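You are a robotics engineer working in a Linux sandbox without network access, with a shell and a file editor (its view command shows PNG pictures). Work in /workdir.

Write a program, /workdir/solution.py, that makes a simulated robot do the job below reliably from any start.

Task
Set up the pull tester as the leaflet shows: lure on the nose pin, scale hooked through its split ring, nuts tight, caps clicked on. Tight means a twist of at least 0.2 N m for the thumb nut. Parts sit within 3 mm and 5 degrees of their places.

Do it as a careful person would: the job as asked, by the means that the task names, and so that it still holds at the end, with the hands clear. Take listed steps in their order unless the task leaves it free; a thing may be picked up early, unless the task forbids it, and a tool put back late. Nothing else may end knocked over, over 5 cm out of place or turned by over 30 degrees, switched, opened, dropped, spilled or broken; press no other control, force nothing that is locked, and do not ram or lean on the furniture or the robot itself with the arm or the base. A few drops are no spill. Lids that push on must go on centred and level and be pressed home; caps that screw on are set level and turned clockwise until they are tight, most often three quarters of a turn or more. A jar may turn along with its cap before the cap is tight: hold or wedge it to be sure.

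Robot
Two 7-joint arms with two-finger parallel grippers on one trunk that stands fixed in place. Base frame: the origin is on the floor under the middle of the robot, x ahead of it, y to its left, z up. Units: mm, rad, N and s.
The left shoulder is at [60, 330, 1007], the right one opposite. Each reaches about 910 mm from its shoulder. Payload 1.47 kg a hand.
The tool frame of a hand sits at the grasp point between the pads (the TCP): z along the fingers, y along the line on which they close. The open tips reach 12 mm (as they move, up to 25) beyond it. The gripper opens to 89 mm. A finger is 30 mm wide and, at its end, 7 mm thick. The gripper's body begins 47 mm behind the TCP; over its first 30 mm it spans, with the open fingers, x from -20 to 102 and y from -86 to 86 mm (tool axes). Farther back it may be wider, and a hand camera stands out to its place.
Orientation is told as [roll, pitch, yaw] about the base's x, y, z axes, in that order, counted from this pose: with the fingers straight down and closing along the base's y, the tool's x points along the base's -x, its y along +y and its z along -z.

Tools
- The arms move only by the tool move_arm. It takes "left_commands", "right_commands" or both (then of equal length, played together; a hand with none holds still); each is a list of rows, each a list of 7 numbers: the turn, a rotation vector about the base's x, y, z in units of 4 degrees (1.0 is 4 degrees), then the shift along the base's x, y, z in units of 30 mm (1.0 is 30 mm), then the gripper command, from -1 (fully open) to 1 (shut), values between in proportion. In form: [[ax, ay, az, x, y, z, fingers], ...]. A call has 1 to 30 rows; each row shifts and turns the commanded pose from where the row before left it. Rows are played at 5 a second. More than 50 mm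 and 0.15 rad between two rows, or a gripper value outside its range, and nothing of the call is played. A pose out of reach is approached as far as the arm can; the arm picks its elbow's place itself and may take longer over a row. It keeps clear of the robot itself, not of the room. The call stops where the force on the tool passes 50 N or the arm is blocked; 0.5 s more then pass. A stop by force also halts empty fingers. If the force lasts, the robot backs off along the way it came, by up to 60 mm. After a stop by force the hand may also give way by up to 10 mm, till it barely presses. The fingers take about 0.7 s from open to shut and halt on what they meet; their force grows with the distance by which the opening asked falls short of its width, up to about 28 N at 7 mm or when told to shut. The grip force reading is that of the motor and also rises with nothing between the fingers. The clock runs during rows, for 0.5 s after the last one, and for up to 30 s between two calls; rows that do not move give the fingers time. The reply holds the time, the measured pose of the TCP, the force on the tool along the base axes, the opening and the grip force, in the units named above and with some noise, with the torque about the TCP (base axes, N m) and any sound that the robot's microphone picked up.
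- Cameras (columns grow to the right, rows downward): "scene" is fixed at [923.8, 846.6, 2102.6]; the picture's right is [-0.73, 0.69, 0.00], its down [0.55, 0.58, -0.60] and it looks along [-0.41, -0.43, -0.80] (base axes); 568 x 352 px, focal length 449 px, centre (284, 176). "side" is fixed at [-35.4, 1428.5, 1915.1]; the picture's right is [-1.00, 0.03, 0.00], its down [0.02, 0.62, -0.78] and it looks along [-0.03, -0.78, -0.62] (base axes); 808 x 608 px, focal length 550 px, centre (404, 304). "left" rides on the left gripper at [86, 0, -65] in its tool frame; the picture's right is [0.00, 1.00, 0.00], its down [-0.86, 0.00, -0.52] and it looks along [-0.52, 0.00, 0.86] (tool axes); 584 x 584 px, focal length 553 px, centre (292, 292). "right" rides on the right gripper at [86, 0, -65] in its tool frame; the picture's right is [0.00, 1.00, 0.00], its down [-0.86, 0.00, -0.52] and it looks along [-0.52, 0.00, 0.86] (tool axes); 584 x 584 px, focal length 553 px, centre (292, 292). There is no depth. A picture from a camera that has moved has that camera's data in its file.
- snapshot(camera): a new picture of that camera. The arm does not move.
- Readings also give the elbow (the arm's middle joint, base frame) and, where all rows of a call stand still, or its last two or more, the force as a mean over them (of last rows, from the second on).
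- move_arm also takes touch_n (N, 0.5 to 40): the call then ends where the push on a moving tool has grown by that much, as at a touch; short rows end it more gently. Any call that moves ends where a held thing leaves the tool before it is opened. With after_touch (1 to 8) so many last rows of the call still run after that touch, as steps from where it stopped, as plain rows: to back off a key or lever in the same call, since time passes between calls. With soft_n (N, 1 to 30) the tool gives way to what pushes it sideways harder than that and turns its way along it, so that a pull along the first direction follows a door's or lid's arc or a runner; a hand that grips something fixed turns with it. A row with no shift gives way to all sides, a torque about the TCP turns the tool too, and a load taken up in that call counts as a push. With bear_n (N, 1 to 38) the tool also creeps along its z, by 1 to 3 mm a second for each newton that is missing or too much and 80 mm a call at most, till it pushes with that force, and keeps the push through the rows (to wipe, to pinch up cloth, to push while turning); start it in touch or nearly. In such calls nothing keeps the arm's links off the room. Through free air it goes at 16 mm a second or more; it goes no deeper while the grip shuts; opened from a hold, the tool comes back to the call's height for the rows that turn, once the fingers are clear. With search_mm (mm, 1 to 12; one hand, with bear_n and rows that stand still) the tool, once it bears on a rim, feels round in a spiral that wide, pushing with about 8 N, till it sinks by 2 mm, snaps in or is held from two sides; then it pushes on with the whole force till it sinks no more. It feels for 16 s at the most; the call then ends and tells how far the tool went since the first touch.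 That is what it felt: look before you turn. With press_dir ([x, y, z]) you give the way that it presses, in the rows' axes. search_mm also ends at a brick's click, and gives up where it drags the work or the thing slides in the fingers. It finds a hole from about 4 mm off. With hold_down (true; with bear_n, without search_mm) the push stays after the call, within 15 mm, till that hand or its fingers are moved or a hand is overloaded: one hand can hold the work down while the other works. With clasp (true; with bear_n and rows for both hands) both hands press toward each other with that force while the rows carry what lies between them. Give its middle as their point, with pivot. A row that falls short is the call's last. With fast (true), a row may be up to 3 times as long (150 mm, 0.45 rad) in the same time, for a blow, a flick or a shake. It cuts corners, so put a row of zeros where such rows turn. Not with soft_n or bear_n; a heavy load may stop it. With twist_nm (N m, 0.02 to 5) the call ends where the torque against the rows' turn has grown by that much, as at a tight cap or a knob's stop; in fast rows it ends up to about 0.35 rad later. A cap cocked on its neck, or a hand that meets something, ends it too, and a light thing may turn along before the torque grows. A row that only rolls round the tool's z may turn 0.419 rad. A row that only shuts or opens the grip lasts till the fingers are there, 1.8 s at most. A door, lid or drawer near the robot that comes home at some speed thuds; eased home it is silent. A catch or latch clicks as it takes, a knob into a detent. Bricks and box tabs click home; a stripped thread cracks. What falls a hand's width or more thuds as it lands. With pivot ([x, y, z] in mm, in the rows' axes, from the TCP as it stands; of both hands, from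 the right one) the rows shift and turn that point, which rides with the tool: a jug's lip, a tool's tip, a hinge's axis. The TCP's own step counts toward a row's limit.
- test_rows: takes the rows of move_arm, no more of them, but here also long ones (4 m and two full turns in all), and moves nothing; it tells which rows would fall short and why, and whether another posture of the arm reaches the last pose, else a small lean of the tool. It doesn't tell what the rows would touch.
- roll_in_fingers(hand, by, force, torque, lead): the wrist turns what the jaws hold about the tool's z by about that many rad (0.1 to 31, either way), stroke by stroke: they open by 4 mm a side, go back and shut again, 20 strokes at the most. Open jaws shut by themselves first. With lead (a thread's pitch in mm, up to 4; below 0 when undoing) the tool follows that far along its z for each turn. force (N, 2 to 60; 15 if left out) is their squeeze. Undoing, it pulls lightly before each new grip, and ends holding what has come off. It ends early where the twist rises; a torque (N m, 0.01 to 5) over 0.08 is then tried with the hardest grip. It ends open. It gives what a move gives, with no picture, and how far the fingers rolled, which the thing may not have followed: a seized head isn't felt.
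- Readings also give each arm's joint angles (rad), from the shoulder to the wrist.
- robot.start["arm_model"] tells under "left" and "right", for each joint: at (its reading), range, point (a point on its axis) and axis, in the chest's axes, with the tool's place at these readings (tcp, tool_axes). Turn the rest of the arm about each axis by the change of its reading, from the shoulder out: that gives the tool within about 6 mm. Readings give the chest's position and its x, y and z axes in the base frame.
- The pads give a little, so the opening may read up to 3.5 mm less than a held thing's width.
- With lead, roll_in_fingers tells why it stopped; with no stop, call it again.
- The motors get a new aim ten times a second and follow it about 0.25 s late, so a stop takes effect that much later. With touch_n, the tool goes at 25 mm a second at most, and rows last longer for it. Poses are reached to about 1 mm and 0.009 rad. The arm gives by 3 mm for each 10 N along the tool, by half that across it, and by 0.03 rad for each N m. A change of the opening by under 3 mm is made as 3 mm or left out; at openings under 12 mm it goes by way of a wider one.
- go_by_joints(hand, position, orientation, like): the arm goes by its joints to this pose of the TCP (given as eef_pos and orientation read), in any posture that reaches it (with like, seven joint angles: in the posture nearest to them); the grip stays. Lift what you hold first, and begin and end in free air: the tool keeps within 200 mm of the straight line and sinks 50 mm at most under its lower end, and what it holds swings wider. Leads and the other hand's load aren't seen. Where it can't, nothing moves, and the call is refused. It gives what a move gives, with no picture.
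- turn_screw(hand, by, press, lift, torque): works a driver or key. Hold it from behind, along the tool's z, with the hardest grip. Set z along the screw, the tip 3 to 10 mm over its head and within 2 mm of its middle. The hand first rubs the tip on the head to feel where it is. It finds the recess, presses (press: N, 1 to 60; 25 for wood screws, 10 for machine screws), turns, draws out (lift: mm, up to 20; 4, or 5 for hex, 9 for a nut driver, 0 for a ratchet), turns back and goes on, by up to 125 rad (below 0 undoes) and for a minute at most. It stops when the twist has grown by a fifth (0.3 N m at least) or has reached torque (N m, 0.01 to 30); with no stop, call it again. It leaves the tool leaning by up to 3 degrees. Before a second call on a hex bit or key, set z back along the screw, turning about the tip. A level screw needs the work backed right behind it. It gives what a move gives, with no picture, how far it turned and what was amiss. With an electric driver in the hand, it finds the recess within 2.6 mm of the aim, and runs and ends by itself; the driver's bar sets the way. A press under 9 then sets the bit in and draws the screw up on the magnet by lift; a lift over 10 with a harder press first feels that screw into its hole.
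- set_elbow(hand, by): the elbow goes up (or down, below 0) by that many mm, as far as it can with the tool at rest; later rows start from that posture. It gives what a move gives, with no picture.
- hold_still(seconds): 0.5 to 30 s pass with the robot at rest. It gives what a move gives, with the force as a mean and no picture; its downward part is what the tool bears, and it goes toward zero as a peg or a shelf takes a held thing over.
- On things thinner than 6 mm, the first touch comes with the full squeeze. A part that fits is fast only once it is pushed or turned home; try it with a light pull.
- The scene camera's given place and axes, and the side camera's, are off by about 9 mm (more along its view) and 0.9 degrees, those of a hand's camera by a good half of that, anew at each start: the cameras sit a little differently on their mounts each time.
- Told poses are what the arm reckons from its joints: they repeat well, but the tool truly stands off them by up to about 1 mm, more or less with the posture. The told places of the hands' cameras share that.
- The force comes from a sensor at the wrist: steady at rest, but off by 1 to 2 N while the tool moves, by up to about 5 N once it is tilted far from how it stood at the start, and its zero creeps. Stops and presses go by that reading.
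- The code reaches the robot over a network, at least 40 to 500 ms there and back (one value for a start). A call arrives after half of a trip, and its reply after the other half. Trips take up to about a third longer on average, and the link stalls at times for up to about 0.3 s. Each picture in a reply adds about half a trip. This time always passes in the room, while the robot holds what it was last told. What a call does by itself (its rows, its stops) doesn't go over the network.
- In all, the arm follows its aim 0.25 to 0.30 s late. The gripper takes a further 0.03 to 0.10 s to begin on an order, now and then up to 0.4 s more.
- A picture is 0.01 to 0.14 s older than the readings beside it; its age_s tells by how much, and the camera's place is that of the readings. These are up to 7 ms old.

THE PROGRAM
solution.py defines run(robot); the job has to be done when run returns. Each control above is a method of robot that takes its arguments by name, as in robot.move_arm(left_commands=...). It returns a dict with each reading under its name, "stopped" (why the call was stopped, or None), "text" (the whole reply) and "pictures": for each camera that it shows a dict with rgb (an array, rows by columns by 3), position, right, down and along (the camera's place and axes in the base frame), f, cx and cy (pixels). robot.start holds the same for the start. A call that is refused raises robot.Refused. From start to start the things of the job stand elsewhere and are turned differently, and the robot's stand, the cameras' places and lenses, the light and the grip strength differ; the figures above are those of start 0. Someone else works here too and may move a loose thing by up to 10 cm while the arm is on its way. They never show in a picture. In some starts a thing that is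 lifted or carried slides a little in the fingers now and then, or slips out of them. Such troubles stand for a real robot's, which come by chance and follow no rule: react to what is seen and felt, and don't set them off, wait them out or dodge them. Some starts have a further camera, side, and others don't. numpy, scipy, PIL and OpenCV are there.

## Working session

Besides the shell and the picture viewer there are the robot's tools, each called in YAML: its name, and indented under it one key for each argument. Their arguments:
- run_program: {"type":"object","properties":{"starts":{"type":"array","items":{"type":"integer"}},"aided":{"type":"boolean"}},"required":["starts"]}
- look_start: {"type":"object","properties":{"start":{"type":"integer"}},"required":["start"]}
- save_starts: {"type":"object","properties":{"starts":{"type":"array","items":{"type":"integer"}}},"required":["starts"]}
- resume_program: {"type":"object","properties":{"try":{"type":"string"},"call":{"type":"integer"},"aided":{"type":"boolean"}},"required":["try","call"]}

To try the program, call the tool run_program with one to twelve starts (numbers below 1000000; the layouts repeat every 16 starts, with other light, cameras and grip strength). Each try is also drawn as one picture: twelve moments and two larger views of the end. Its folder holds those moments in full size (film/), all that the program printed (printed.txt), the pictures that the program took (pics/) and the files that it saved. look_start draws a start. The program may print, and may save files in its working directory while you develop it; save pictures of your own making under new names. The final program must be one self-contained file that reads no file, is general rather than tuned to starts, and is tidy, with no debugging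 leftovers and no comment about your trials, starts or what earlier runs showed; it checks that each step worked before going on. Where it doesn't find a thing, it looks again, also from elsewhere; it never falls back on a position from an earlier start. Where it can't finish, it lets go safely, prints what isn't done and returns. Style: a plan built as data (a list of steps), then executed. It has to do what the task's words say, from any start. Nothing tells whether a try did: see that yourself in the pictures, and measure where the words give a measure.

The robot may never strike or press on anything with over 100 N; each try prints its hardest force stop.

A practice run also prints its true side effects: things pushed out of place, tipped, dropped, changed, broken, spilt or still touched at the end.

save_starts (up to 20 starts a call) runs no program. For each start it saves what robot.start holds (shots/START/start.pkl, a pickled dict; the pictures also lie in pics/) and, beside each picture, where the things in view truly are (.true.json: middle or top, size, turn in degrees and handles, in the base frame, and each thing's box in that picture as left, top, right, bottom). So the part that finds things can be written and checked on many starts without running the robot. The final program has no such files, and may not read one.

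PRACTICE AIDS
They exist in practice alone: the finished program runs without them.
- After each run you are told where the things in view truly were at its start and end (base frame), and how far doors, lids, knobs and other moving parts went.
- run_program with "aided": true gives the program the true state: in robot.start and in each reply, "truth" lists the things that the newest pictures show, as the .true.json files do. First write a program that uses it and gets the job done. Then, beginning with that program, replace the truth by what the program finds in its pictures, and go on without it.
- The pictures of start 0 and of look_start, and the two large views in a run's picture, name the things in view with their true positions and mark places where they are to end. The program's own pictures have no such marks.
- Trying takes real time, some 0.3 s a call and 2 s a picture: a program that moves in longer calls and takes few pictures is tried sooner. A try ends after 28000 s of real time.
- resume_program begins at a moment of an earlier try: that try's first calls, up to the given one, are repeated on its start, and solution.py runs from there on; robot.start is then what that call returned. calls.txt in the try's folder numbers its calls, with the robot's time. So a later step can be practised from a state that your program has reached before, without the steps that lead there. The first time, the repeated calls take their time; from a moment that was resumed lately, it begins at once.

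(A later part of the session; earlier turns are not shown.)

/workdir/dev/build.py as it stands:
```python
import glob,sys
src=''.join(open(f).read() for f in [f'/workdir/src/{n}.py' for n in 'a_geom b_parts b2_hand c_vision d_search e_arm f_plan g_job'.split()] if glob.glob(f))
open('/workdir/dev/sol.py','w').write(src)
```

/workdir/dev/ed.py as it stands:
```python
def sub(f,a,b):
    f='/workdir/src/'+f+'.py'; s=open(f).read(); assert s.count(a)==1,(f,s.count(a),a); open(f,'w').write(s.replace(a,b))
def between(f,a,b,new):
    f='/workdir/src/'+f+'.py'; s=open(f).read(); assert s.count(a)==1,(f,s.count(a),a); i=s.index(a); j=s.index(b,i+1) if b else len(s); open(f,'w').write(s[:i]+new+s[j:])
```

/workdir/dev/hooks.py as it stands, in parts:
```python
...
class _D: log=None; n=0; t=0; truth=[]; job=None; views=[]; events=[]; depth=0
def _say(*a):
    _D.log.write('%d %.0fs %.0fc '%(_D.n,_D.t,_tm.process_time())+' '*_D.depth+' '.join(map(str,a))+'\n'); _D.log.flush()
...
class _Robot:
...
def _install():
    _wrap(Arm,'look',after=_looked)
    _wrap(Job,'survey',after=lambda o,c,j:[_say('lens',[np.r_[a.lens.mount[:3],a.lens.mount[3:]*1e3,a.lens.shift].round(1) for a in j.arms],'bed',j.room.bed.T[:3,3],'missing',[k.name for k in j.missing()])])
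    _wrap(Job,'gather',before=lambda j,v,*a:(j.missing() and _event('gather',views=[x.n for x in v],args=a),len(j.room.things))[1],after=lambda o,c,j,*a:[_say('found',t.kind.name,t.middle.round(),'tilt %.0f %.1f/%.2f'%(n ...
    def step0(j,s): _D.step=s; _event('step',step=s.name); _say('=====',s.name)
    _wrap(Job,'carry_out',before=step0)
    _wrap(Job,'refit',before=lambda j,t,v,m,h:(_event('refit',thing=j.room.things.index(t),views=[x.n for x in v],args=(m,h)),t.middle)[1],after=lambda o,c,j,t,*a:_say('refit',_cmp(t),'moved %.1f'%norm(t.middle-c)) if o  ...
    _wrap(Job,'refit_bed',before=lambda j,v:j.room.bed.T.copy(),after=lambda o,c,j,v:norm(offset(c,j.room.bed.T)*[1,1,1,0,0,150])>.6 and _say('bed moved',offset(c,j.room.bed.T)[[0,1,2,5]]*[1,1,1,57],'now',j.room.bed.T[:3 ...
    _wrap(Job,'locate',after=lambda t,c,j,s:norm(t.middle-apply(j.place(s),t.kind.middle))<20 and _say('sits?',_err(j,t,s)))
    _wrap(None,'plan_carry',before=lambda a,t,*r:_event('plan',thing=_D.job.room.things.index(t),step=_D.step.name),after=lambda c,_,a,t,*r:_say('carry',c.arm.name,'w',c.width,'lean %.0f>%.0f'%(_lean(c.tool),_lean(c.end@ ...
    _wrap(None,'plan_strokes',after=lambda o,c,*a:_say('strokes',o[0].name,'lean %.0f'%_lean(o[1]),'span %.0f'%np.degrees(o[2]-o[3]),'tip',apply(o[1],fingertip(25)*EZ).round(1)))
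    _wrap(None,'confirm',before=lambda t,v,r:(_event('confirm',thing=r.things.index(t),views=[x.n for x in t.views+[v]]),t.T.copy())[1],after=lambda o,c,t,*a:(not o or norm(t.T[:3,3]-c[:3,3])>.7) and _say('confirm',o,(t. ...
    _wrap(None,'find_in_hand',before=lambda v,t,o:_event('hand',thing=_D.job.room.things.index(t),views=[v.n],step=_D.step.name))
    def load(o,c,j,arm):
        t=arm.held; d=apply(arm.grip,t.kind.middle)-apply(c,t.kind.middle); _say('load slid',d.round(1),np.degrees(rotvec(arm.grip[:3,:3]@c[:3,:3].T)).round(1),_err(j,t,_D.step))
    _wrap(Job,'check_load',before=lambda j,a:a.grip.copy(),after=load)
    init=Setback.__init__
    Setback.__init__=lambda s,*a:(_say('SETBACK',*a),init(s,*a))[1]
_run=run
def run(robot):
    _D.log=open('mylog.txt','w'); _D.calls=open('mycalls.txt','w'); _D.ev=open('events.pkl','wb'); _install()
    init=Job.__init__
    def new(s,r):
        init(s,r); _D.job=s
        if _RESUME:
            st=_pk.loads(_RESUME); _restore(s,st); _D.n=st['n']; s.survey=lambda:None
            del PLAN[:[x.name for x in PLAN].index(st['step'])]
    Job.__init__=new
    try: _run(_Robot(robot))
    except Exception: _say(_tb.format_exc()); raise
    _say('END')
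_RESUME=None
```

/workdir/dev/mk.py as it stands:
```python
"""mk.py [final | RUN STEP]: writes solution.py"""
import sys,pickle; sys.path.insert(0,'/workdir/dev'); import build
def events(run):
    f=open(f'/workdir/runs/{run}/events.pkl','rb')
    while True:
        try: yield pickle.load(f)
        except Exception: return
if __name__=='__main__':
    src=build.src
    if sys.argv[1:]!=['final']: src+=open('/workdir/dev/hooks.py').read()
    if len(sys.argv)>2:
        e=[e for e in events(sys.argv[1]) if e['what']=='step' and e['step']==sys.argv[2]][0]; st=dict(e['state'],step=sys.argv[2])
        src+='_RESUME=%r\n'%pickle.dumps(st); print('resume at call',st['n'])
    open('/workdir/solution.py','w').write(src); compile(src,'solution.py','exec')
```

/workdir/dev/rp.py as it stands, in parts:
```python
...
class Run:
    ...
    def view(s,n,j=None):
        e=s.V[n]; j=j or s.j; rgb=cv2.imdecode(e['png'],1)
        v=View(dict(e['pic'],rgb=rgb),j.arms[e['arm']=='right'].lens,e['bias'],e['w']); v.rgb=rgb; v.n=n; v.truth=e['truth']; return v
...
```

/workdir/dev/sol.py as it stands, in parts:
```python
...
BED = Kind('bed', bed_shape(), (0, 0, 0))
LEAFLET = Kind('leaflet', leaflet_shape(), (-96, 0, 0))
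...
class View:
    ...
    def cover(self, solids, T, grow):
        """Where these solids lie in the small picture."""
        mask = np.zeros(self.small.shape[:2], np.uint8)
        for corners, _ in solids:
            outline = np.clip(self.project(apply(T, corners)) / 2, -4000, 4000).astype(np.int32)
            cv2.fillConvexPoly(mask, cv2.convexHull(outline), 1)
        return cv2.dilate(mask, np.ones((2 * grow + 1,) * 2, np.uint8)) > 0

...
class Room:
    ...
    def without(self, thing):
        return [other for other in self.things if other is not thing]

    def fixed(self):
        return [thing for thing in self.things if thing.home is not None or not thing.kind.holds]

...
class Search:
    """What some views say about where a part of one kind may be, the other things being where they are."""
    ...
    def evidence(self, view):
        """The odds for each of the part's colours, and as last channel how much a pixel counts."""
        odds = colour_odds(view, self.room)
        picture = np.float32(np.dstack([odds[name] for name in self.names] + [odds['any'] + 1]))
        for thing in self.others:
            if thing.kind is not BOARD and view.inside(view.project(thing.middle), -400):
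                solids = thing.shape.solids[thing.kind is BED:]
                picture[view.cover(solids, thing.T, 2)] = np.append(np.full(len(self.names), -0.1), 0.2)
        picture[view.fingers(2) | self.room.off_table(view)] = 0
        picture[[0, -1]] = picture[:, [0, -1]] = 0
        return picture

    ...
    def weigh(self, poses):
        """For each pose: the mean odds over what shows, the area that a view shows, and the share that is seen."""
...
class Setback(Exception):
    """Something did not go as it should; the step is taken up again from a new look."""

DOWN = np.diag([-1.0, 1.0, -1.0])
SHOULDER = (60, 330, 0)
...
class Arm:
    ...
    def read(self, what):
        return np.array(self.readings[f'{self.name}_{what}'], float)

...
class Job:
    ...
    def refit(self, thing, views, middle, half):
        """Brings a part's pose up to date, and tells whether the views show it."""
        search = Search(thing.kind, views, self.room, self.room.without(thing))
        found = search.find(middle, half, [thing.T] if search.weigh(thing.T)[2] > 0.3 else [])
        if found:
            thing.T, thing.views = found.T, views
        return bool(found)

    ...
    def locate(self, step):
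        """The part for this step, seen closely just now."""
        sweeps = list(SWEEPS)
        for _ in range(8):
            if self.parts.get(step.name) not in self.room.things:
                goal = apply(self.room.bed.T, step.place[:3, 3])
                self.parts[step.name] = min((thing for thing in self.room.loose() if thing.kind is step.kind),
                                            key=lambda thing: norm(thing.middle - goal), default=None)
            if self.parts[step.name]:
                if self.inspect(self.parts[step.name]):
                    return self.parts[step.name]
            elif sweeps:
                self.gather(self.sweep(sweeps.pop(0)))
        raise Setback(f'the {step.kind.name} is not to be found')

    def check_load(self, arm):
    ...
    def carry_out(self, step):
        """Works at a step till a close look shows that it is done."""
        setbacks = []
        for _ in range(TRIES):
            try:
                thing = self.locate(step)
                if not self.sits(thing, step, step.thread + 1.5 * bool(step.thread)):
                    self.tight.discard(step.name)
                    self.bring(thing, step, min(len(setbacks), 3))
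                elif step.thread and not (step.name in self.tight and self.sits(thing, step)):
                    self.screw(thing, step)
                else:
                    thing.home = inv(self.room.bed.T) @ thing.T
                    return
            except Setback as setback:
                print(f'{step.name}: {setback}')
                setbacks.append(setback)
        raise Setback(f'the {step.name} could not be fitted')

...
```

View /tmp/o.png

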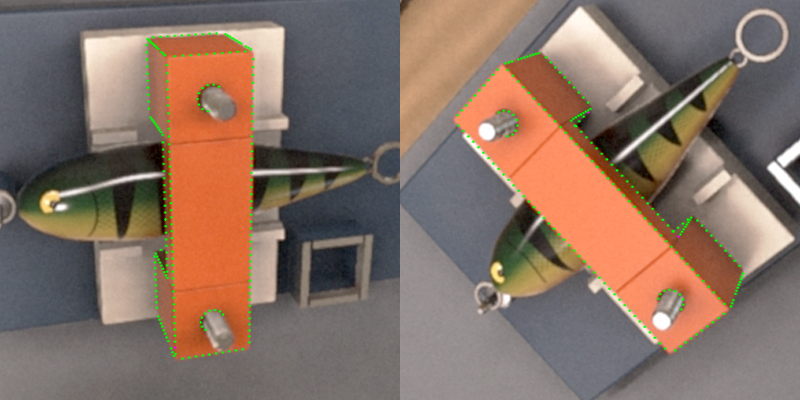

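```bash
cd /workdir/dev && python3 - <<'EOF'
from ed import *
sub('d_search','''                solids = thing.shape.solids[thing.kind is BED:]
                picture[view.cover(solids, thing.T, 2)] = np.append(np.full(len(self.names), -0.1), 0.2)
''','''                taken = view.cover(thing.shape.solids[thing.kind is BED:], thing.T, 2)
                if thing in self.room.fixed() and thing.kind is not LEAFLET:
                    theirs = np.max([odds[name][taken] for name in set(thing.shape.colours) - {'any'}], axis=0)
                    taken[taken] = theirs > picture[taken, :-1][:, self.names != 'any'].max(-1) - 1
                picture[taken] = np.append(np.full(len(self.names), -0.1), 0.2)
''')
sub('g_job','''        raise Setback(f'the {step.kind.name} is not to be found')
''','''        raise Impasse(f'the {step.kind.name} is not to be found')
''')
sub('g_job','''        raise Setback(f'the {step.name} could not be fitted')''','''        raise Impasse(f'the {step.name} could not be fitted')''')
sub('g_job','''    except Setback as setback:
        print(f'Stopped: {setback}.')''','''    except (Setback, Impasse) as reason:
        print(f'Stopped: {reason}.')''')
sub('e_arm','''DOWN = np.diag''','''class Impasse(Exception):
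    """The job can't go on."""


DOWN = np.diag''')
s=open('hooks.py').read()
s=s.replace('''    init=Setback.__init__
    Setback.__init__=lambda s,*a:(_say('SETBACK',*a),init(s,*a))[1]
''','''    init=Setback.__init__
    def sb(s,*a): _say('SETBACK',*a); _D.sb+=1; init(s,*a)
    Setback.__init__=sb
    loc=Job.locate
    def loc2(j,s):
        if _D.sb>=_MAXSB: raise Impasse('dev: too many setbacks')
        if _D.t>_MAXT: raise Impasse('dev: time')
        return loc(j,s)
    Job.locate=loc2
    co=Job.carry_out
    def co2(j,s):
        _D.sb=0
        try: co(j,s)
        except Impasse as e:
            _say('FAILED',s.name,e); _D.failed+=1
            if _D.failed>=3 or s.name in('cradle','lever'): raise
    Job.carry_out=co2
''').replace('depth=0','depth=0; sb=0; failed=0').replace('_RESUME=None','_RESUME=None; _MAXSB=3; _MAXT=1900')
open('hooks.py','w').write(s)
EOF
./x <<'EOF'
r=Run(10,160); e,j,V,t=r.load('refit',148)
s=Search(t.kind,V,j.room,j.room.without(t)); print(s.weigh(t.T))
print(j.refit(t,V,*e['args']),cmp(t))
EOF
cd .. && python3 dev/mk.py
```

```text
(np.float64(1.7478415196906325), np.float64(2196.995662314769), np.float64(0.9750000002483526))
True bridge at [755.2 100.1 788.8] tilt 0.5 /0 err [ 0.2 -0.9 -0.2] dyaw 0
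```

run_program:
  starts: [0,8,11,13]
  aided: true

```text
start 0: the program ran to its end; ended at 3185 s after 2530 calls; force stops 0; side effects: none; picture: runs/011_start0/film.png
truly, at the start (base frame, mm): lure cradle middle [755.0, 275.0, 758.0], turned -90.0 degrees; striped pike lure middle [576.0, 291.0, 759.0], turned -139.0 degrees; clamp bridge middle [595.0, 165.0, 763.0], turned 72.0 degrees; pull lever middle [559.0, -9.0, 767.0], turned -166.0 degrees; brass spring scale middle [710.0, -352.0, 757.0], turned -85.0 degrees; grooved guard post middle [625.0, -10.0, 780.0], turned -90.0 degrees; grooved guard post middle [675.0, -161.0, 780.0], turned -85.0 degrees; amber guard middle [620.0, -155.0, 781.0], turned -90.0 degrees; thumb nut middle [663.0, 309.0, 757.0], turned -102.0 degrees; thumb nut middle [739.0, 356.0, 747.0], turned 77.0 degrees; pivot cap middle [609.0, -390.0, 748.0], turned 109.0 degrees; peg cap middle [585.0, -317.0, 758.0], turned 163.0 degrees
truly, at the end (base frame, mm): lure cradle middle [754.0, 100.0, 772.0], turned -90.0 degrees; striped pike lure middle [755.0, 95.0, 785.0], turned -90.0 degrees; clamp bridge middle [754.0, 100.0, 789.0], turned 90.0 degrees; pull lever middle [553.0, -9.0, 766.0], turned -169.0 degrees; brass spring scale middle [708.0, -353.0, 757.0], turned -86.0 degrees; grooved guard post middle [625.0, -10.0, 780.0], turned -90.0 degrees; grooved guard post middle [674.0, -161.0, 780.0], turned -85.0 degrees; amber guard middle [619.0, -155.0, 781.0], turned -90.0 degrees; thumb nut middle [786.0, 100.0, 809.0], turned 164.0 degrees; thumb nut middle [739.0, 356.0, 747.0], turned 77.0 degrees
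cradle: the cradle is no longer where it was
far nut: the far nut does not get tight
far nut: the far nut does not get tight
Stopped: dev: time.
Not done: lever, pivot cap, scale, peg cap, left post, right post, guard

start 8: the program ran to its end; ended at 832 s after 429 calls; force stops 0; side effects: none; picture: runs/011_start8/film.png
truly, at the start (base frame, mm): lure cradle middle [705.0, 325.0, 758.0], turned -90.0 degrees; striped pike lure middle [620.0, 143.0, 759.0], turned -95.0 degrees; clamp bridge middle [648.0, 462.0, 753.0], turned -95.0 degrees; pull lever middle [660.0, -227.0, 771.0], turned 0.0 degrees; brass spring scale middle [730.0, -236.0, 766.0], turned -90.0 degrees; grooved guard post middle [575.0, 40.0, 780.0], turned -90.0 degrees; grooved guard post middle [671.0, -329.0, 780.0], turned -172.0 degrees; amber guard middle [570.0, -105.0, 781.0], turned -90.0 degrees; thumb nut middle [493.0, 78.0, 747.0], turned 56.0 degrees; thumb nut middle [572.0, 337.0, 757.0], turned -61.0 degrees; pivot cap middle [793.0, -299.0, 748.0], turned 82.0 degrees; peg cap middle [514.0, 35.0, 748.0], turned 136.0 degrees; tester board middle [645.0, 20.0, 751.0], turned -90.0 degrees; pull tester bed middle [705.0, 43.0, 782.0], turned -90.0 degrees
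truly, at the end (base frame, mm): lure cradle middle [700.0, 150.0, 772.0], turned -90.0 degrees; striped pike lure middle [616.0, 147.0, 759.0], turned -100.0 degrees; clamp bridge middle [586.0, -9.0, 763.0], turned -91.0 degrees; pull lever middle [660.0, -227.0, 771.0], turned 0.0 degrees; brass spring scale middle [730.0, -236.0, 766.0], turned -90.0 degrees; grooved guard post middle [575.0, 25.0, 772.0], turned -91.0 degrees; grooved guard post middle [671.0, -329.0, 780.0], turned -172.0 degrees; amber guard middle [570.0, -105.0, 781.0], turned -90.0 degrees; thumb nut middle [493.0, 78.0, 747.0], turned 56.0 degrees; thumb nut middle [572.0, 337.0, 757.0], turned -61.0 degrees; pivot cap middle [793.0, -299.0, 748.0], turned 82.0 degrees; peg cap middle [514.0, 35.0, 748.0], turned 136.0 degrees
lure: the hand met something on its way
lure: the lure is no longer where it was
lure: the lure does not go into its place
bridge: the bridge is no longer where it was
bridge: the bridge is no longer where it was
bridge: the bridge is no longer where it was
far nut: the thumb nut is no longer where it was
far nut: the thumb nut is no longer where it was
far nut: the thumb nut is no longer where it was
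Stopped: dev: too many setbacks.
Not done: far nut, near nut, lever, pivot cap, scale, peg cap, left post, right post, guard

start 11: the program ran to its end; ended at 2252 s after 1802 calls; force stops 0; side effects: none; picture: runs/011_start11/film.png
truly, at the start (base frame, mm): lure cradle middle [705.0, 325.0, 758.0], turned -90.0 degrees; striped pike lure middle [494.0, 28.0, 749.0], turned -97.0 degrees; clamp bridge middle [629.0, 453.0, 753.0], turned 158.0 degrees; pull lever middle [643.0, -294.0, 771.0], turned 16.0 degrees; brass spring scale middle [615.0, -49.0, 758.0], turned 87.0 degrees; grooved guard post middle [575.0, 40.0, 780.0], turned -90.0 degrees; grooved guard post middle [526.0, -179.0, 780.0], turned -130.0 degrees; amber guard middle [570.0, -105.0, 781.0], turned -90.0 degrees; thumb nut middle [559.0, 217.0, 757.0], turned -36.0 degrees; thumb nut middle [519.0, 383.0, 747.0], turned -167.0 degrees; pivot cap middle [559.0, -223.0, 758.0], turned 158.0 degrees; peg cap middle [574.0, -317.0, 758.0], turned -76.0 degrees; tester board middle [645.0, 20.0, 751.0], turned -90.0 degrees; pull tester bed middle [705.0, 43.0, 782.0], turned -90.0 degrees
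truly, at the end (base frame, mm): lure cradle middle [705.0, 150.0, 772.0], turned -90.0 degrees; striped pike lure middle [706.0, 147.0, 785.0], turned -90.0 degrees; clamp bridge middle [705.0, 149.0, 789.0], turned -90.0 degrees; pull lever middle [642.0, -294.0, 771.0], turned 16.0 degrees; brass spring scale middle [615.0, -49.0, 758.0], turned 87.0 degrees; grooved guard post middle [575.0, 40.0, 780.0], turned -90.0 degrees; grooved guard post middle [526.0, -179.0, 780.0], turned -130.0 degrees; amber guard middle [570.0, -105.0, 781.0], turned -90.0 degrees; thumb nut middle [737.0, 150.0, 809.0], turned 15.0 degrees; thumb nut middle [519.0, 383.0, 747.0], turned -167.0 degrees; pivot cap middle [559.0, -223.0, 758.0], turned 158.0 degrees; peg cap middle [573.0, -317.0, 758.0], turned -76.0 degrees
far nut: the far nut does not get tight
far nut: the far nut does not get tight
Stopped: dev: time.
Not done: lever, pivot cap, scale, peg cap, left post, right post, guard

start 13: the program ran to its end; ended at 1764 s after 870 calls; force stops 0; side effects: none; picture: runs/011_start13/film.png
truly, at the start (base frame, mm): lure cradle middle [705.0, 225.0, 758.0], turned -90.0 degrees; striped pike lure middle [496.0, 43.0, 752.0], turned -17.0 degrees; clamp bridge middle [690.0, 156.0, 763.0], turned -90.0 degrees; pull lever middle [625.0, -323.0, 771.0], turned 50.0 degrees; brass spring scale middle [654.0, -445.0, 751.0], turned 178.0 degrees; grooved guard post middle [575.0, -60.0, 780.0], turned -90.0 degrees; grooved guard post middle [600.0, -167.0, 780.0], turned 33.0 degrees; amber guard middle [570.0, -205.0, 781.0], turned -90.0 degrees; thumb nut middle [517.0, -51.0, 751.0], turned -101.0 degrees; thumb nut middle [555.0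, 260.0, 757.0], turned -77.0 degrees; pivot cap middle [511.0, -172.0, 749.0], turned 92.0 degrees; tester board middle [645.0, -80.0, 751.0], turned -90.0 degrees; pull tester bed middle [705.0, -57.0, 782.0], turned -90.0 degrees
truly, at the end (base frame, mm): lure cradle middle [683.0, 52.0, 772.0], turned -86.0 degrees; striped pike lure middle [683.0, 49.0, 785.0], turned -86.0 degrees; clamp bridge middle [683.0, 52.0, 789.0], turned -86.0 degrees; pull lever middle [674.0, -187.0, 785.0], turned -85.0 degrees; brass spring scale middle [654.0, -445.0, 748.0], turned 180.0 degrees; grooved guard post middle [575.0, -60.0, 780.0], turned -90.0 degrees; grooved guard post middle [600.0, -167.0, 780.0], turned 33.0 degrees; amber guard middle [570.0, -205.0, 781.0], turned -90.0 degrees; thumb nut middle [715.0, 54.0, 809.0], turned 24.0 degrees; thumb nut middle [555.0, 260.0, 757.0], turned -77.0 degrees; pivot cap middle [578.0, 4.0, 758.0], turned 124.0 degrees
far nut: a move was refused (it found no way there; nothing moved)
far nut: the far nut does not get tight
far nut: the thumb nut slipped out of the fingers
near nut: the thumb nut slipped out of the fingers
near nut: the thumb nut slipped out of the fingers
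near nut: the thumb nut slipped out of the fingers
pivot cap: the pivot cap does not go into its place
solution.py:1812: RuntimeWarning: invalid value encountered in arccos
  def _lean(T): return np.degrees(np.arccos(-T[2,2]))*np.sign(T[2,0]+1e-6)
pivot cap: the pivot cap does not go into its place
pivot cap: no grasp takes the pivot cap to its place
Stopped: dev: too many setbacks.
Not done: pivot cap, scale, peg cap, left post, right post, guard
```

```bash
cd /workdir; cut -c1-200 runs/011_start0/mylog.txt | tail -n +14 | head -70
```

```text
54 92s 57c ===== cradle
60 131s 60c refit cradle at [754.9 275.5 757.8] tilt 0.1 /0 err [-0.1  0.5 -0.2] dyaw -0 moved 1.0
60 131s 60c refit thumb nut at [738.9 356.8 746.7] tilt 0.0 /0 err [-0.1  0.8 -0.3] dyaw 0 moved 0.8
60 131s 61c refit thumb nut at [662.7 309.8 756.8] tilt 0.0 /0 err [-0.3  0.8 -0.2] dyaw 0 moved 0.7
60 131s 62c carry left w 56 lean 10>10 tip [-0.2  0.   7. ] last
64 140s 63c confirm False [ 0.5  0.2 -0.2]
64 140s 63c SETBACK the cradle is no longer where it was
73 154s 66c refit cradle at [702.  244.6 758.1] tilt 0.2 /0 err [-0.  -0.4  0.1] dyaw -1 moved 61.9
79 164s 69c refit cradle at [702.1 245.1 757.8] tilt 0.1 /0 err [ 0.1  0.1 -0.2] dyaw -1 moved 0.5
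79 164s 70c refit lure at [575.1 292.5 757.8] tilt 2.0 /0 err [-0.9  1.5 -1.2] dyaw -1 moved 1.2
79 164s 70c carry left w 56 lean 10>10 tip [0.2 0.  7. ] last
91 187s 72c load slid [ 0.6 -0.1 -0.4] [0.5 0.4 0.1] off [-0.2  0.8 57.7] [-0.6  0.4 -0.1]
95 194s 73c load slid [-0.   0.  -0.1] [-0.1 -0.2 -0. ] off [-0.1  0.6 -0.5] [-0.1 -0.3 -0.1]
104 206s 77c refit cradle at [755.  100.3 772.3] tilt 0.3 /0 err [ 1.  -0.7  0.3] dyaw -0 moved 0.3
104 206s 77c sits? off [-0.5  0.6 -0.5] [-0.1 -0.3 -0.1]
104 206s 77c ===== lure
110 218s 81c refit lure at [575.4 291.5 758.3] tilt 1.3 /0 err [-0.6  0.5 -0.7] dyaw -1 moved 1.1
110 218s 81c carry left w 27.6 lean -10>-10 tip [ 0.  23.1 -0.3] last
122 243s 83c bed moved [-0.77  0.11 -0.02 -0.01] now [754.43  -7.18 764.34]
122 243s 83c load slid [ 1.4 -0.3 -0.8] [-0.1  0.7 -0.1] off [ 0.4  1.2 18.2] [0.3 0.1 0.1]
126 248s 84c load slid [ 1.4  0.2 -1.7] [ 1.7  0.5 -0.6] off [0.2 1.7 1.7] [0.2 1.8 0.1]
135 263s 87c bed moved [ 0.27  0.64 -0.2  -0.18] now [754.68  -6.83 764.12]
135 263s 88c refit lure at [755.5  96.  783.8] tilt 2.8 /0 err [ 0.5  0.  -1.2] dyaw 0 moved 4.0
135 263s 88c sits? off [-0.  -1.4 -1.2] [0.6 2.8 0.6]
135 263s 88c ===== bridge
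141 272s 92c refit bridge at [594.8 165.6 763.1] tilt 0.1 /0 err [-0.2  0.6  0.1] dyaw -0 moved 0.9
141 272s 92c refit lever at [558.2  -9.3 767.1] tilt 2.8 /16 err [-0.8 -0.3  0.1] dyaw -8 BAD moved 4.0
141 272s 93c refit post at [624.8  -9.1 780.5] tilt 180.0 /0 err [-0.2  0.9  0.5] dyaw 97 BAD moved 1.1
141 272s 95c carry left w 21.8 lean 10>10 tip [-0.   0.  22.1] last
153 299s 97c bed moved [ 0.31 -0.34  0.05  0.38] now [754.59  -7.12 764.17]
153 299s 97c load slid [ 0.  -0.1  0.1] [-0.   0.2  0. ] off [ 0.7  0.4 45.6] [ 0.3  0.1 -0.5]
157 305s 98c bed moved [0.65 0.01 0.06 0.15] now [755.24  -7.12 764.23]
157 305s 98c load slid [-0.  -0.   0.1] [-0.  0.  0.] off [-0.2 -0.3 -0.3] [ 0.   0.5 -0.1]
166 318s 102c refit bridge at [754.6  99.8 789.1] tilt 0.5 /0 err [ 0.6 -0.2  0.1] dyaw -0 moved 0.5
166 318s 102c sits? off [-0.6 -0.  -0.3] [ 0.4  0.2 -0.1]
166 318s 102c ===== far nut
172 330s 105c refit thumb nut at [662.8 309.  756.6] tilt 0.0 /0 err [-0.2 -0.  -0.4] dyaw 0 moved 0.8
172 330s 108c carry left w 25.5 lean 20>20 tip [-10.3   0.    9.7] last
184 357s 110c bed moved [ 0.15  0.35 -0.12  0.23] now [755.12  -6.86 764.16]
184 357s 110c load slid [0.1 0.  0.1] [ 0.  -0.1  0. ] off [ 0.5 -1.  19.9] [-0.4 -0.1  0. ]
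188 363s 110c load slid [-0.2 -0.   0.5] [-0.1 -0.8 -0.1] off [ 0.1 -0.1  5. ] [ 0.2 -0.9  0. ]
197 375s 114c refit thumb nut at [787.4  99.7 816. ] tilt 0.7 /0 err [ 0.4 -0.3  1. ] dyaw 0 moved 2.0
197 375s 114c sits? off [ 0.2 -0.1  6.6] [-0.4  0.6  0. ]
197 375s 116c strokes left lean 30 span 105 tip [-10.1   0.   11.4]
939 1339s 119c SETBACK the far nut does not get tight
948 1350s 121c bed moved [ 0.07  0.51  0.14 -0.25] now [755.22  -6.62 764.55]
948 1350s 122c refit thumb nut at [787.4 100.5 809.7] tilt 2.7 /0 err [0.4 0.5 0.7] dyaw 0 moved 6.3
948 1350s 122c sits? off [-0.2  0.2  0.2] [ 1.3  2.4 -0. ]
948 1350s 123c strokes left lean 30 span 105 tip [-10.1   0.   11.4]
2526 3177s 130c SETBACK the far nut does not get tight
2528 3180s 130c FAILED far nut dev: time
2528 3180s 130c ===== near nut
2528 3180s 130c FAILED near nut dev: time
2528 3180s 130c ===== lever
2528 3180s 130c FAILED lever dev: time
2530 3184s 130c END
```

```bash
cd /workdir; cut -c1-200 runs/011_start8/mylog.txt | head -90
```

```text
54 98s 55c found cradle [708. 320. 755.] tilt 0 2.0/0.68
54 98s 55c found scale [ 732. -246.  770.] tilt 0 1.5/0.72
54 98s 55c found lever [ 662. -220.  757.] tilt 0 1.2/0.75
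54 98s 55c found bridge [652. 457. 754.] tilt 0 2.0/0.64
54 98s 55c found lure [623. 150. 759.] tilt 3 0.9/0.61
54 98s 55c found guard [ 572. -110.  781.] tilt 0 1.0/0.65
54 98s 55c found post [578.  36. 780.] tilt 0 1.5/0.57
54 98s 55c found post [ 672. -335.  780.] tilt 0 1.4/0.57
54 98s 55c found thumb nut [495.  73. 749.] tilt 0 1.6/0.49
54 98s 55c found thumb nut [576. 332. 759.] tilt 0 0.8/0.60
54 98s 55c found peg cap [517.  31. 748.] tilt 0 1.4/0.72
54 98s 55c found pivot cap [554. 737. 749.] tilt 10 1.8/0.36
54 98s 55c lens [array([  0.5,   0.3,  -4.5, -13.7,  -4. ,   5.5,   0.4,   0.4,   1.3]), array([  2.6,  -3.6,  -4.6,   9.7, -10.1,   9.1,  -0.3,  -0.7,  -1.3])] bed [708.03  37.93 764.35] missing []
54 98s 55c ===== cradle
61 134s 57c bed moved [-0.56  0.34  0.01  0.18] now [707.47  38.26 764.37]
61 134s 58c refit cradle at [710.7 327.4 758.3] tilt 0.1 /0 err [5.7 2.4 0.3] dyaw -0 BAD moved 8.0
61 134s 59c refit bridge at [652.5 466.8 748.8] tilt 0.7 /0 err [ 4.5  4.8 -4.2] dyaw -0 BAD moved 10.4
61 134s 59c refit thumb nut at [578.  339.4 759. ] tilt 15.4 /0 err [6.  2.4 2. ] dyaw 0 BAD moved 7.7
61 134s 60c carry left w 56 lean 0>0 tip [0.  0.  4.5] last
66 146s 61c confirm True [-0.6  0.9 -0.8]
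74 160s 62c bed moved [0.52 1.92 0.   0.04] now [707.99  40.19 764.37]
74 160s 62c load slid [-1.2  3.1  1.9] [-0.2 -1.1  0.1] off [-2.1 -5.  56.3] [ 0.2 -1.1 -0.3]
76 162s 63c load slid [-0.  0.  0.] [-0. -0. -0.] off [-0.7 -0.6 55.5] [ 0.1 -0.2  0. ]
80 169s 63c bed moved [ 1.21  0.55 -0.03  0.17] now [709.45  40.78 764.31]
80 169s 63c load slid [ 0.  -0.  -0.1] [ 0.1 -0.1  0. ] off [-0.3 -0.2 -1.8] [-0.1  0.3 -0.2]
89 183s 66c bed moved [ 0.09 -0.73 -0.33 -0.14] now [709.55  40.05 763.97]
89 183s 68c refit cradle at [708.  146.7 769.4] tilt 0.6 /0 err [ 3.  -3.3 -2.6] dyaw 0 BAD moved 2.0
89 183s 69c refit lure at [622.6 139.9 756.7] tilt 0.9 /0 err [ 2.6 -3.1 -2.3] dyaw 0 BAD moved 3.1
89 183s 69c sits? off [-1.4 -0.4 -3.1] [-0.3 -0.5  0.1]
89 183s 69c carry left w 56 lean -1>0 tip [-0.  0.  7.] last
93 194s 70c confirm True [ 0.1  0.8 -0.1]
101 208s 72c bed moved [-1.56 -0.07 -0.05 -0.02] now [707.99  39.97 763.93]
101 208s 72c load slid [ 0.3  2.7 -0.1] [-0.2  0.2  0.5] off [ 2.  -2.8 57.6] [ 0.5  0.4 -0.8]
104 221s 72c   > the left tool went since the first touch: [1.1, 1.5, -50.4] / stopped in row 3 (left hand): it sank and bears again, or is held from two sides; the commanded pose is now the measured 
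106 222s 73c bed moved [ 0.91  0.78 -0.05  0.08] now [708.89  40.75 763.88]
106 222s 73c load slid [ 0.4  0.5 -0.7] [-0.4 -0.7 -0.4] off [ 0.9 -0.4 -2.7] [ 0.2 -0.5 -0. ]
108 226s 74c bed moved [-0.74 -0.5  -0.06 -0.02] now [708.15  40.26 763.82]
108 226s 74c load slid [-0.1  0.   0.1] [-0.1  0.2 -0. ] off [ 1.7  0.  58.6] [ 0.3 -0.4  0. ]
112 233s 74c bed moved [1.11 0.51 0.02 0.09] now [709.26  40.77 763.84]
112 233s 74c load slid [ 0.1 -0.  -0.1] [ 0.1 -0.2  0. ] off [-0.3 -0.3 -2.3] [-0.2 -0.3 -0.1]
114 238s 75c bed moved [-1.24 -0.49 -0.03 -0.26] now [708.02  40.27 763.81]
114 238s 75c load slid [-0.1  0.   0.1] [-0.1  0.2 -0. ] off [ 0.1  0.1 57.2] [-0.2 -0.1  0.2]
118 245s 76c bed moved [0.91 0.52 0.01 0.26] now [708.93  40.79 763.82]
118 245s 76c load slid [ 0.1 -0.  -0.1] [ 0.  -0.2  0. ] off [ 0.1  0.1 -1.8] [-0.2 -0.3 -0.1]
127 259s 79c bed moved [ 0.43 -0.76 -0.25 -0.17] now [709.36  40.04 763.58]
127 259s 81c refit cradle at [707.6 147.  768.8] tilt 1.1 /0 err [ 2.6 -3.  -3.2] dyaw 0 BAD moved 2.2
127 259s 81c sits? off [-1.6 -0.  -3.3] [-0.5 -1.   0.2]
127 259s 81c carry left w 56 lean -1>0 tip [-0.  0.  7.] last
139 283s 84c bed moved [-1.39  0.16 -0.03 -0.04] now [707.97  40.19 763.55]
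139 283s 84c load slid [ 1.5  2.5 -0.2] [-0.6  0.5  0.3] off [ 2.1 -2.9 57.9] [0.8 0.3 0.1]
143 291s 85c bed moved [0.89 0.48 0.03 0.15] now [708.86  40.68 763.58]
143 291s 85c load slid [ 0.1  0.7 -0.2] [-0.3 -0.1 -0.3] off [-0.1 -0.5 -1.5] [0.4 0.  0.2]
152 305s 87c bed moved [ 0.37 -0.73 -0.14 -0.09] now [709.23  39.95 763.44]
152 305s 89c refit cradle at [702.6 146.1 768.7] tilt 0.7 /0 err [-1.4 -2.9 -3.3] dyaw 0 BAD moved 6.2
152 305s 89c sits? off [-6.5 -0.8 -3.3] [-0.6 -0.3  0.4]
152 305s 89c carry left w 56 lean -1>0 tip [-0.  0.  7.] last
156 314s 90c confirm True [ 1.1  0.7 -0.1]
164 328s 92c bed moved [-1.28  0.08 -0.01 -0.03] now [707.94  40.03 763.43]
164 328s 92c load slid [ 4.4  3.1 -0.5] [-1.4 -0.4 -0.1] off [ 5.7 -3.7 59.2] [ 1.6 -0.3 -0.1]
166 330s 92c load slid [ 0.4  0.2 -0.4] [-0.   0.3  0.1] off [-0.4 -0.8 54.3] [-0.4  0.4 -0.1]
169 354s 93c   > the left tool went since the first touch: [-3.4, 0.2, -0.9]
171 354s 93c bed moved [-0.68  0.53 -0.05  0.72] now [707.32  40.9  763.34]
171 354s 93c load slid [ 0.3 -0.   4.8] [ 0.6 -0.9 -0.1] off [-0.2 -0.7 -2.3] [ 0.6 -0.4 -0. ]
173 359s 94c bed moved [-0.97 -1.23  0.02  0.35] now [706.36  39.66 763.36]
173 359s 94c load slid [0.  0.  0.1] [-0.   0.2 -0.1] off [-1.3  1.4 42.9] [ 0.4 -0.5 -0.1]
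176 369s 94c   > the left tool went since the first touch: [-0.8, 0.9, -49.8] / stopped in row 3 (left hand): it sank and bears again, or is held from two sides; the commanded pose is now the measured
178 370s 95c bed moved [-2.16  0.88 -0.05 -0.77] now [704.18  40.51 763.31]
178 370s 95c load slid [-0.  -0.  -0.1] [ 0.1 -0.2  0.1] off [ 0.3 -0.4 -2.3] [ 0.4 -0.5  1. ]
180 375s 95c bed moved [ 1.39 -0.32 -0.22  0.68] now [705.57  40.19 763.09]
180 375s 95c load slid [-0.4  0.1  4.2] [-0.4 -4.1 -0. ] off [-0.1 -0.1 54.7] [ 0.9 -4.7  0.4]
184 381s 96c bed moved [-0.35  1.15 -0.01  0.08] now [705.2   41.33 763.08]
184 381s 96c load slid [-0. -0. -0.] [ 0.  -0.2  0. ] off [ 1.2 -1.  -1.5] [-0.1 -0.4 -0.1]
193 395s 98c bed moved [ 0.63 -0.91 -0.1   0.02] now [705.85  40.43 762.98]
193 395s 99c refit cradle at [703.1 146.6 768.8] tilt 1.2 /0 err [ 3.1 -3.4 -3.2] dyaw 0 BAD moved 2.1
193 395s 99c sits? off [-0.8 -0.8 -2.7] [-0.6 -1.   0.3]
193 395s 99c carry left w 56 lean -1>0 tip [-0.  0.  7.] last
205 417s 101c bed moved [-0.82  0.15  0.02  0.05] now [705.03  40.57 763.  ]
205 417s 101c load slid [ 0.9  0.  -0.6] [-0.7  0.6 -0. ] off [ 1.  -0.2 57.9] [0.5 0.7 0.1]
208 430s 101c   > the left tool went since the first touch: [1.5, 4.4, -50.0] / stopped in row 3 (left hand): it sank and bears again, or is held from two sides; the commanded pose is now the measured
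210 430s 102c bed moved [ 0.57  0.69 -0.04  0.1 ] now [705.58  41.26 762.96]
210 430s 102c load slid [ 2.9  0.7 -7.1] [-0.  -1.2  0.3] off [3.7 2.5 5. ] [ 0.4 -1.5 -0.4]
212 435s 103c bed moved [-0.8  -0.53  0.01 -0.07] now [704.79  40.72 762.97]
212 435s 103c load slid [-2.9  2.5  7. ] [-0.1  1.1 -0.4] off [ 1.9  0.2 58.3] [ 0.6 -0.3  0.1]
215 459s 103c   > the left tool went since the first touch: [0.9, 0.7, -0.6]
217 460s 104c bed moved [ 1.09  0.18 -0.05  0.18] now [705.88  40.91 762.93]
217 460s 104c load slid [-0.1  0.  -0.7] [ 0.3 -1.2 -0. ] off [ 1.   0.4 -1.9] [ 0.7 -0.6 -0.1]
226 474s 105c bed moved [ 0.44 -0.72 -0.1  -0.05] now [706.33  40.21 762.82]
226 474s 107c refit cradle at [703.5 146.8 768.9] tilt 1.0 /0 err [ 3.5 -3.2 -3.1] dyaw 0 BAD moved 1.9
226 474s 107c sits? off [-0.5 -0.4 -2.4] [-0.5 -0.9  0.1]
226 474s 107c carry left w 56 lean -1>0 tip [-0.  0.  7.] last
```

```bash
cd /workdir; awk '$1>=198 && $1<=212' runs/011_start0/mycalls.txt | cut -c1-230; echo; awk '$1>212 && $1<500' runs/011_start0/mycalls.txt | grep -n twist | cut -c1-200 | tail -22
```

```text
198 381.6 go l n0  [785.2, 98.8, 883.4] [0.002, 0.524, -2.613] F[0.4, 0.0, 1.4] M[-0.04, 0.15, -0.02] w88.9 0.0 
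199 382.5 mo l n1  [785.1, 98.9, 883.6] [0.002, 0.523, -2.614] F[0.6, 0.1, 1.2] M[-0.04, 0.16, -0.02] w88.9 0.0 
200 383.8 mo l n1 {'touch_n': 6} [784.0, 98.2, 869.8] [0.002, 0.524, -2.621] F[0.3, -0.1, 0.5] M[-0.01, 0.08, -0.03] w88.9 0.0 
201 385.1 mo l n1  [784.1, 98.6, 869.1] [0.0, 0.522, -2.623] F[0.4, -0.2, 0.7] M[0.01, 0.1, -0.01] w34.8 0.0 
202 387.3 mo l n7 {'touch_n': 6} [785.4, 98.9, 835.9] [0.0, 0.522, -2.615] F[0.5, 0.4, 1.1] M[-0.07, 0.13, -0.03] w34.8 0.1 
203 388.4 mo l n1  [785.1, 99.1, 835.1] [-0.005, 0.527, -2.616] F[0.5, 0.1, 0.8] M[0.03, 0.14, 0.0] w26.0 16.2 
204 391.9 mo l n14 {'twist_nm': 0.12} [786.0, 101.2, 835.1] [0.007, 0.52, 1.833] F[-1.4, 0.4, 0.8] M[0.11, 0.07, -0.04] w26.0 15.9 
205 393.2 mo l n3  [786.0, 101.2, 835.1] [0.007, 0.52, 1.834] F[-2.2, -1.4, 1.1] M[0.09, 0.1, -0.04] w26.0 16.1 
206 394.3 mo l n1  [786.4, 102.1, 835.0] [0.007, 0.52, 1.834] F[0.3, -0.1, 0.9] M[0.1, 0.06, -0.03] w34.8 0.0 
207 397.9 mo l n14  [784.3, 98.3, 834.1] [0.0, 0.529, -2.618] F[0.9, -0.2, 0.9] M[0.0, 0.17, 0.02] w34.8 0.1 
208 399.0 mo l n1  [784.1, 98.8, 834.2] [-0.004, 0.531, -2.62] F[0.4, 0.6, 0.7] M[0.0, 0.12, 0.01] w25.5 16.0 
209 402.5 mo l n14 {'twist_nm': 0.12} [785.9, 101.9, 834.5] [0.0, 0.52, 1.831] F[-1.3, 0.2, 0.6] M[0.03, 0.13, -0.05] w25.5 16.0 
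210 403.8 mo l n3  [785.9, 101.9, 834.5] [0.0, 0.522, 1.832] F[-1.2, -0.5, 0.7] M[0.04, 0.12, -0.05] w25.5 16.0 
211 404.9 mo l n1  [786.6, 102.1, 834.5] [0.0, 0.52, 1.832] F[0.4, 0.2, 0.6] M[0.03, 0.07, -0.04] w34.8 0.0 
212 408.5 mo l n14  [784.9, 99.2, 834.1] [0.0, 0.526, -2.618] F[0.3, 0.3, 0.8] M[-0.06, 0.08, -0.05] w34.8 0.2 

2:214 413.1 mo l n14 {'twist_nm': 0.12} [786.0, 101.2, 834.4] [0.002, 0.517, 1.834] F[-0.9, 1.3, 1.1] M[0.13, 0.06, -0.03] w24.9 14.8 
7:219 423.7 mo l n14 {'twist_nm': 0.12} [786.0, 101.0, 834.4] [0.0, 0.527, 1.829] F[2.4, -2.2, 0.5] M[0.1, -0.06, 0.02] w24.9 13.2 
12:224 434.2 mo l n14 {'twist_nm': 0.12} [785.7, 101.3, 834.2] [0.004, 0.516, 1.833] F[-1.7, 0.7, 0.8] M[0.11, 0.1, -0.04] w24.9 13.7 
17:229 444.8 mo l n14 {'twist_nm': 0.12} [785.9, 100.5, 834.3] [-0.002, 0.524, 1.826] F[-2.1, 0.1, 1.1] M[0.06, 0.06, -0.05] w24.9 15.8 
22:234 455.6 mo l n14 {'twist_nm': 0.12} [785.9, 101.4, 834.4] [0.002, 0.525, 1.832] F[-1.4, -1.7, 0.7] M[0.01, 0.15, 0.0] w24.9 16.0 
27:239 466.2 mo l n14 {'twist_nm': 0.12} [785.8, 101.6, 834.5] [0.004, 0.522, 1.831] F[-2.2, -0.7, 0.9] M[0.08, 0.1, -0.05] w24.9 15.8 
32:244 477.0 mo l n14 {'twist_nm': 0.12} [785.7, 102.0, 833.6] [0.009, 0.524, 1.834] F[-5.0, 0.4, 0.6] M[0.16, 0.08, -0.02] w24.9 15.3 
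37:249 488.1 mo l n14 {'twist_nm': 0.12} [786.1, 100.3, 835.2] [-0.001, 0.525, 1.828] F[2.5, -1.1, 2.4] M[0.13, 0.04, 0.01] w24.9 15.5 
42:254 498.7 mo l n14 {'twist_nm': 0.12} [786.2, 101.0, 834.5] [0.007, 0.518, 1.836] F[-0.9, 0.6, 1.0] M[0.12, 0.06, -0.04] w24.9 13.4 
47:259 509.5 mo l n14 {'twist_nm': 0.12} [785.9, 102.0, 834.6] [0.005, 0.525, 1.831] F[-2.8, -0.6, 3.0] M[0.1, 0.03, -0.02] w24.9 15.5 
52:264 520.3 mo l n14 {'twist_nm': 0.12} [785.8, 101.5, 834.9] [0.005, 0.524, 1.826] F[0.1, -2.9, 1.1] M[0.11, 0.05, 0.0] w24.9 16.3 
57:269 530.9 mo l n14 {'twist_nm': 0.12} [786.1, 101.1, 834.4] [0.003, 0.524, 1.829] F[-3.1, -0.7, 1.0] M[0.12, 0.02, -0.02] w24.9 15.8 
62:274 541.5 mo l n14 {'twist_nm': 0.12} [785.8, 101.3, 835.0] [0.0, 0.525, 1.829] F[-0.6, 1.0, 2.7] M[0.06, 0.18, -0.06] w24.9 15.8 
67:279 552.5 mo l n14 {'twist_nm': 0.12} [785.8, 101.7, 834.0] [-0.005, 0.527, 1.826] F[-2.6, -0.7, 1.1] M[0.16, 0.03, 0.01] w24.9 15.7 
72:284 563.4 mo l n14 {'twist_nm': 0.12} [785.9, 101.7, 834.2] [0.004, 0.518, 1.827] F[-6.0, 1.6, 0.8] M[0.17, 0.01, -0.01] w24.9 15.7 
77:289 574.7 mo l n15 {'twist_nm': 0.12} [786.2, 100.9, 834.3] [0.011, 0.525, 1.831] F[-2.9, -1.1, 0.9] M[0.14, -0.02, 0.04] w24.9 15.8 
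82:294 585.2 mo l n14 {'twist_nm': 0.12} [786.0, 101.2, 834.3] [0.002, 0.527, 1.831] F[-1.2, -0.4, 1.1] M[0.07, 0.05, -0.03] w24.9 15.7 
87:299 596.3 mo l n14 {'twist_nm': 0.12} [786.0, 101.7, 834.2] [0.0, 0.527, 1.834] F[-3.6, -0.4, 1.8] M[0.1, 0.1, -0.05] w24.9 14.8 
92:304 605.1 mo l n14 {'twist_nm': 0.12} [783.9, 100.0, 834.5] [0.0, 0.529, 3.126] F[0.5, 0.1, 1.3] M[0.06, 0.08, -0.09] w24.9 15.3 stopped in row 6 (left hand): the torque grew by the amount asked; t
141:353 661.3 mo l n14 {'twist_nm': 0.12} [786.7, 99.8, 834.5] [0.005, 0.53, -2.784] F[1.2, -0.2, 0.6] M[0.04, 0.08, 0.08] w25.3 16.1 stopped in row 3 (left hand): the torque grew by the amount asked;
190:402 717.1 mo l n14 {'twist_nm': 0.12} [785.7, 99.6, 834.7] [0.002, 0.534, -2.855] F[-0.2, -0.1, 1.3] M[0.01, 0.06, 0.03] w25.3 16.1 stopped in row 4 (left hand): the torque grew by the amount aske
239:451 773.1 mo l n14 {'twist_nm': 0.12} [784.9, 99.3, 834.4] [0.0, 0.527, -2.846] F[-0.3, 0.3, 1.0] M[-0.06, 0.09, 0.05] w25.3 15.1 stopped in row 4 (left hand): the torque grew by the amount asked;
```

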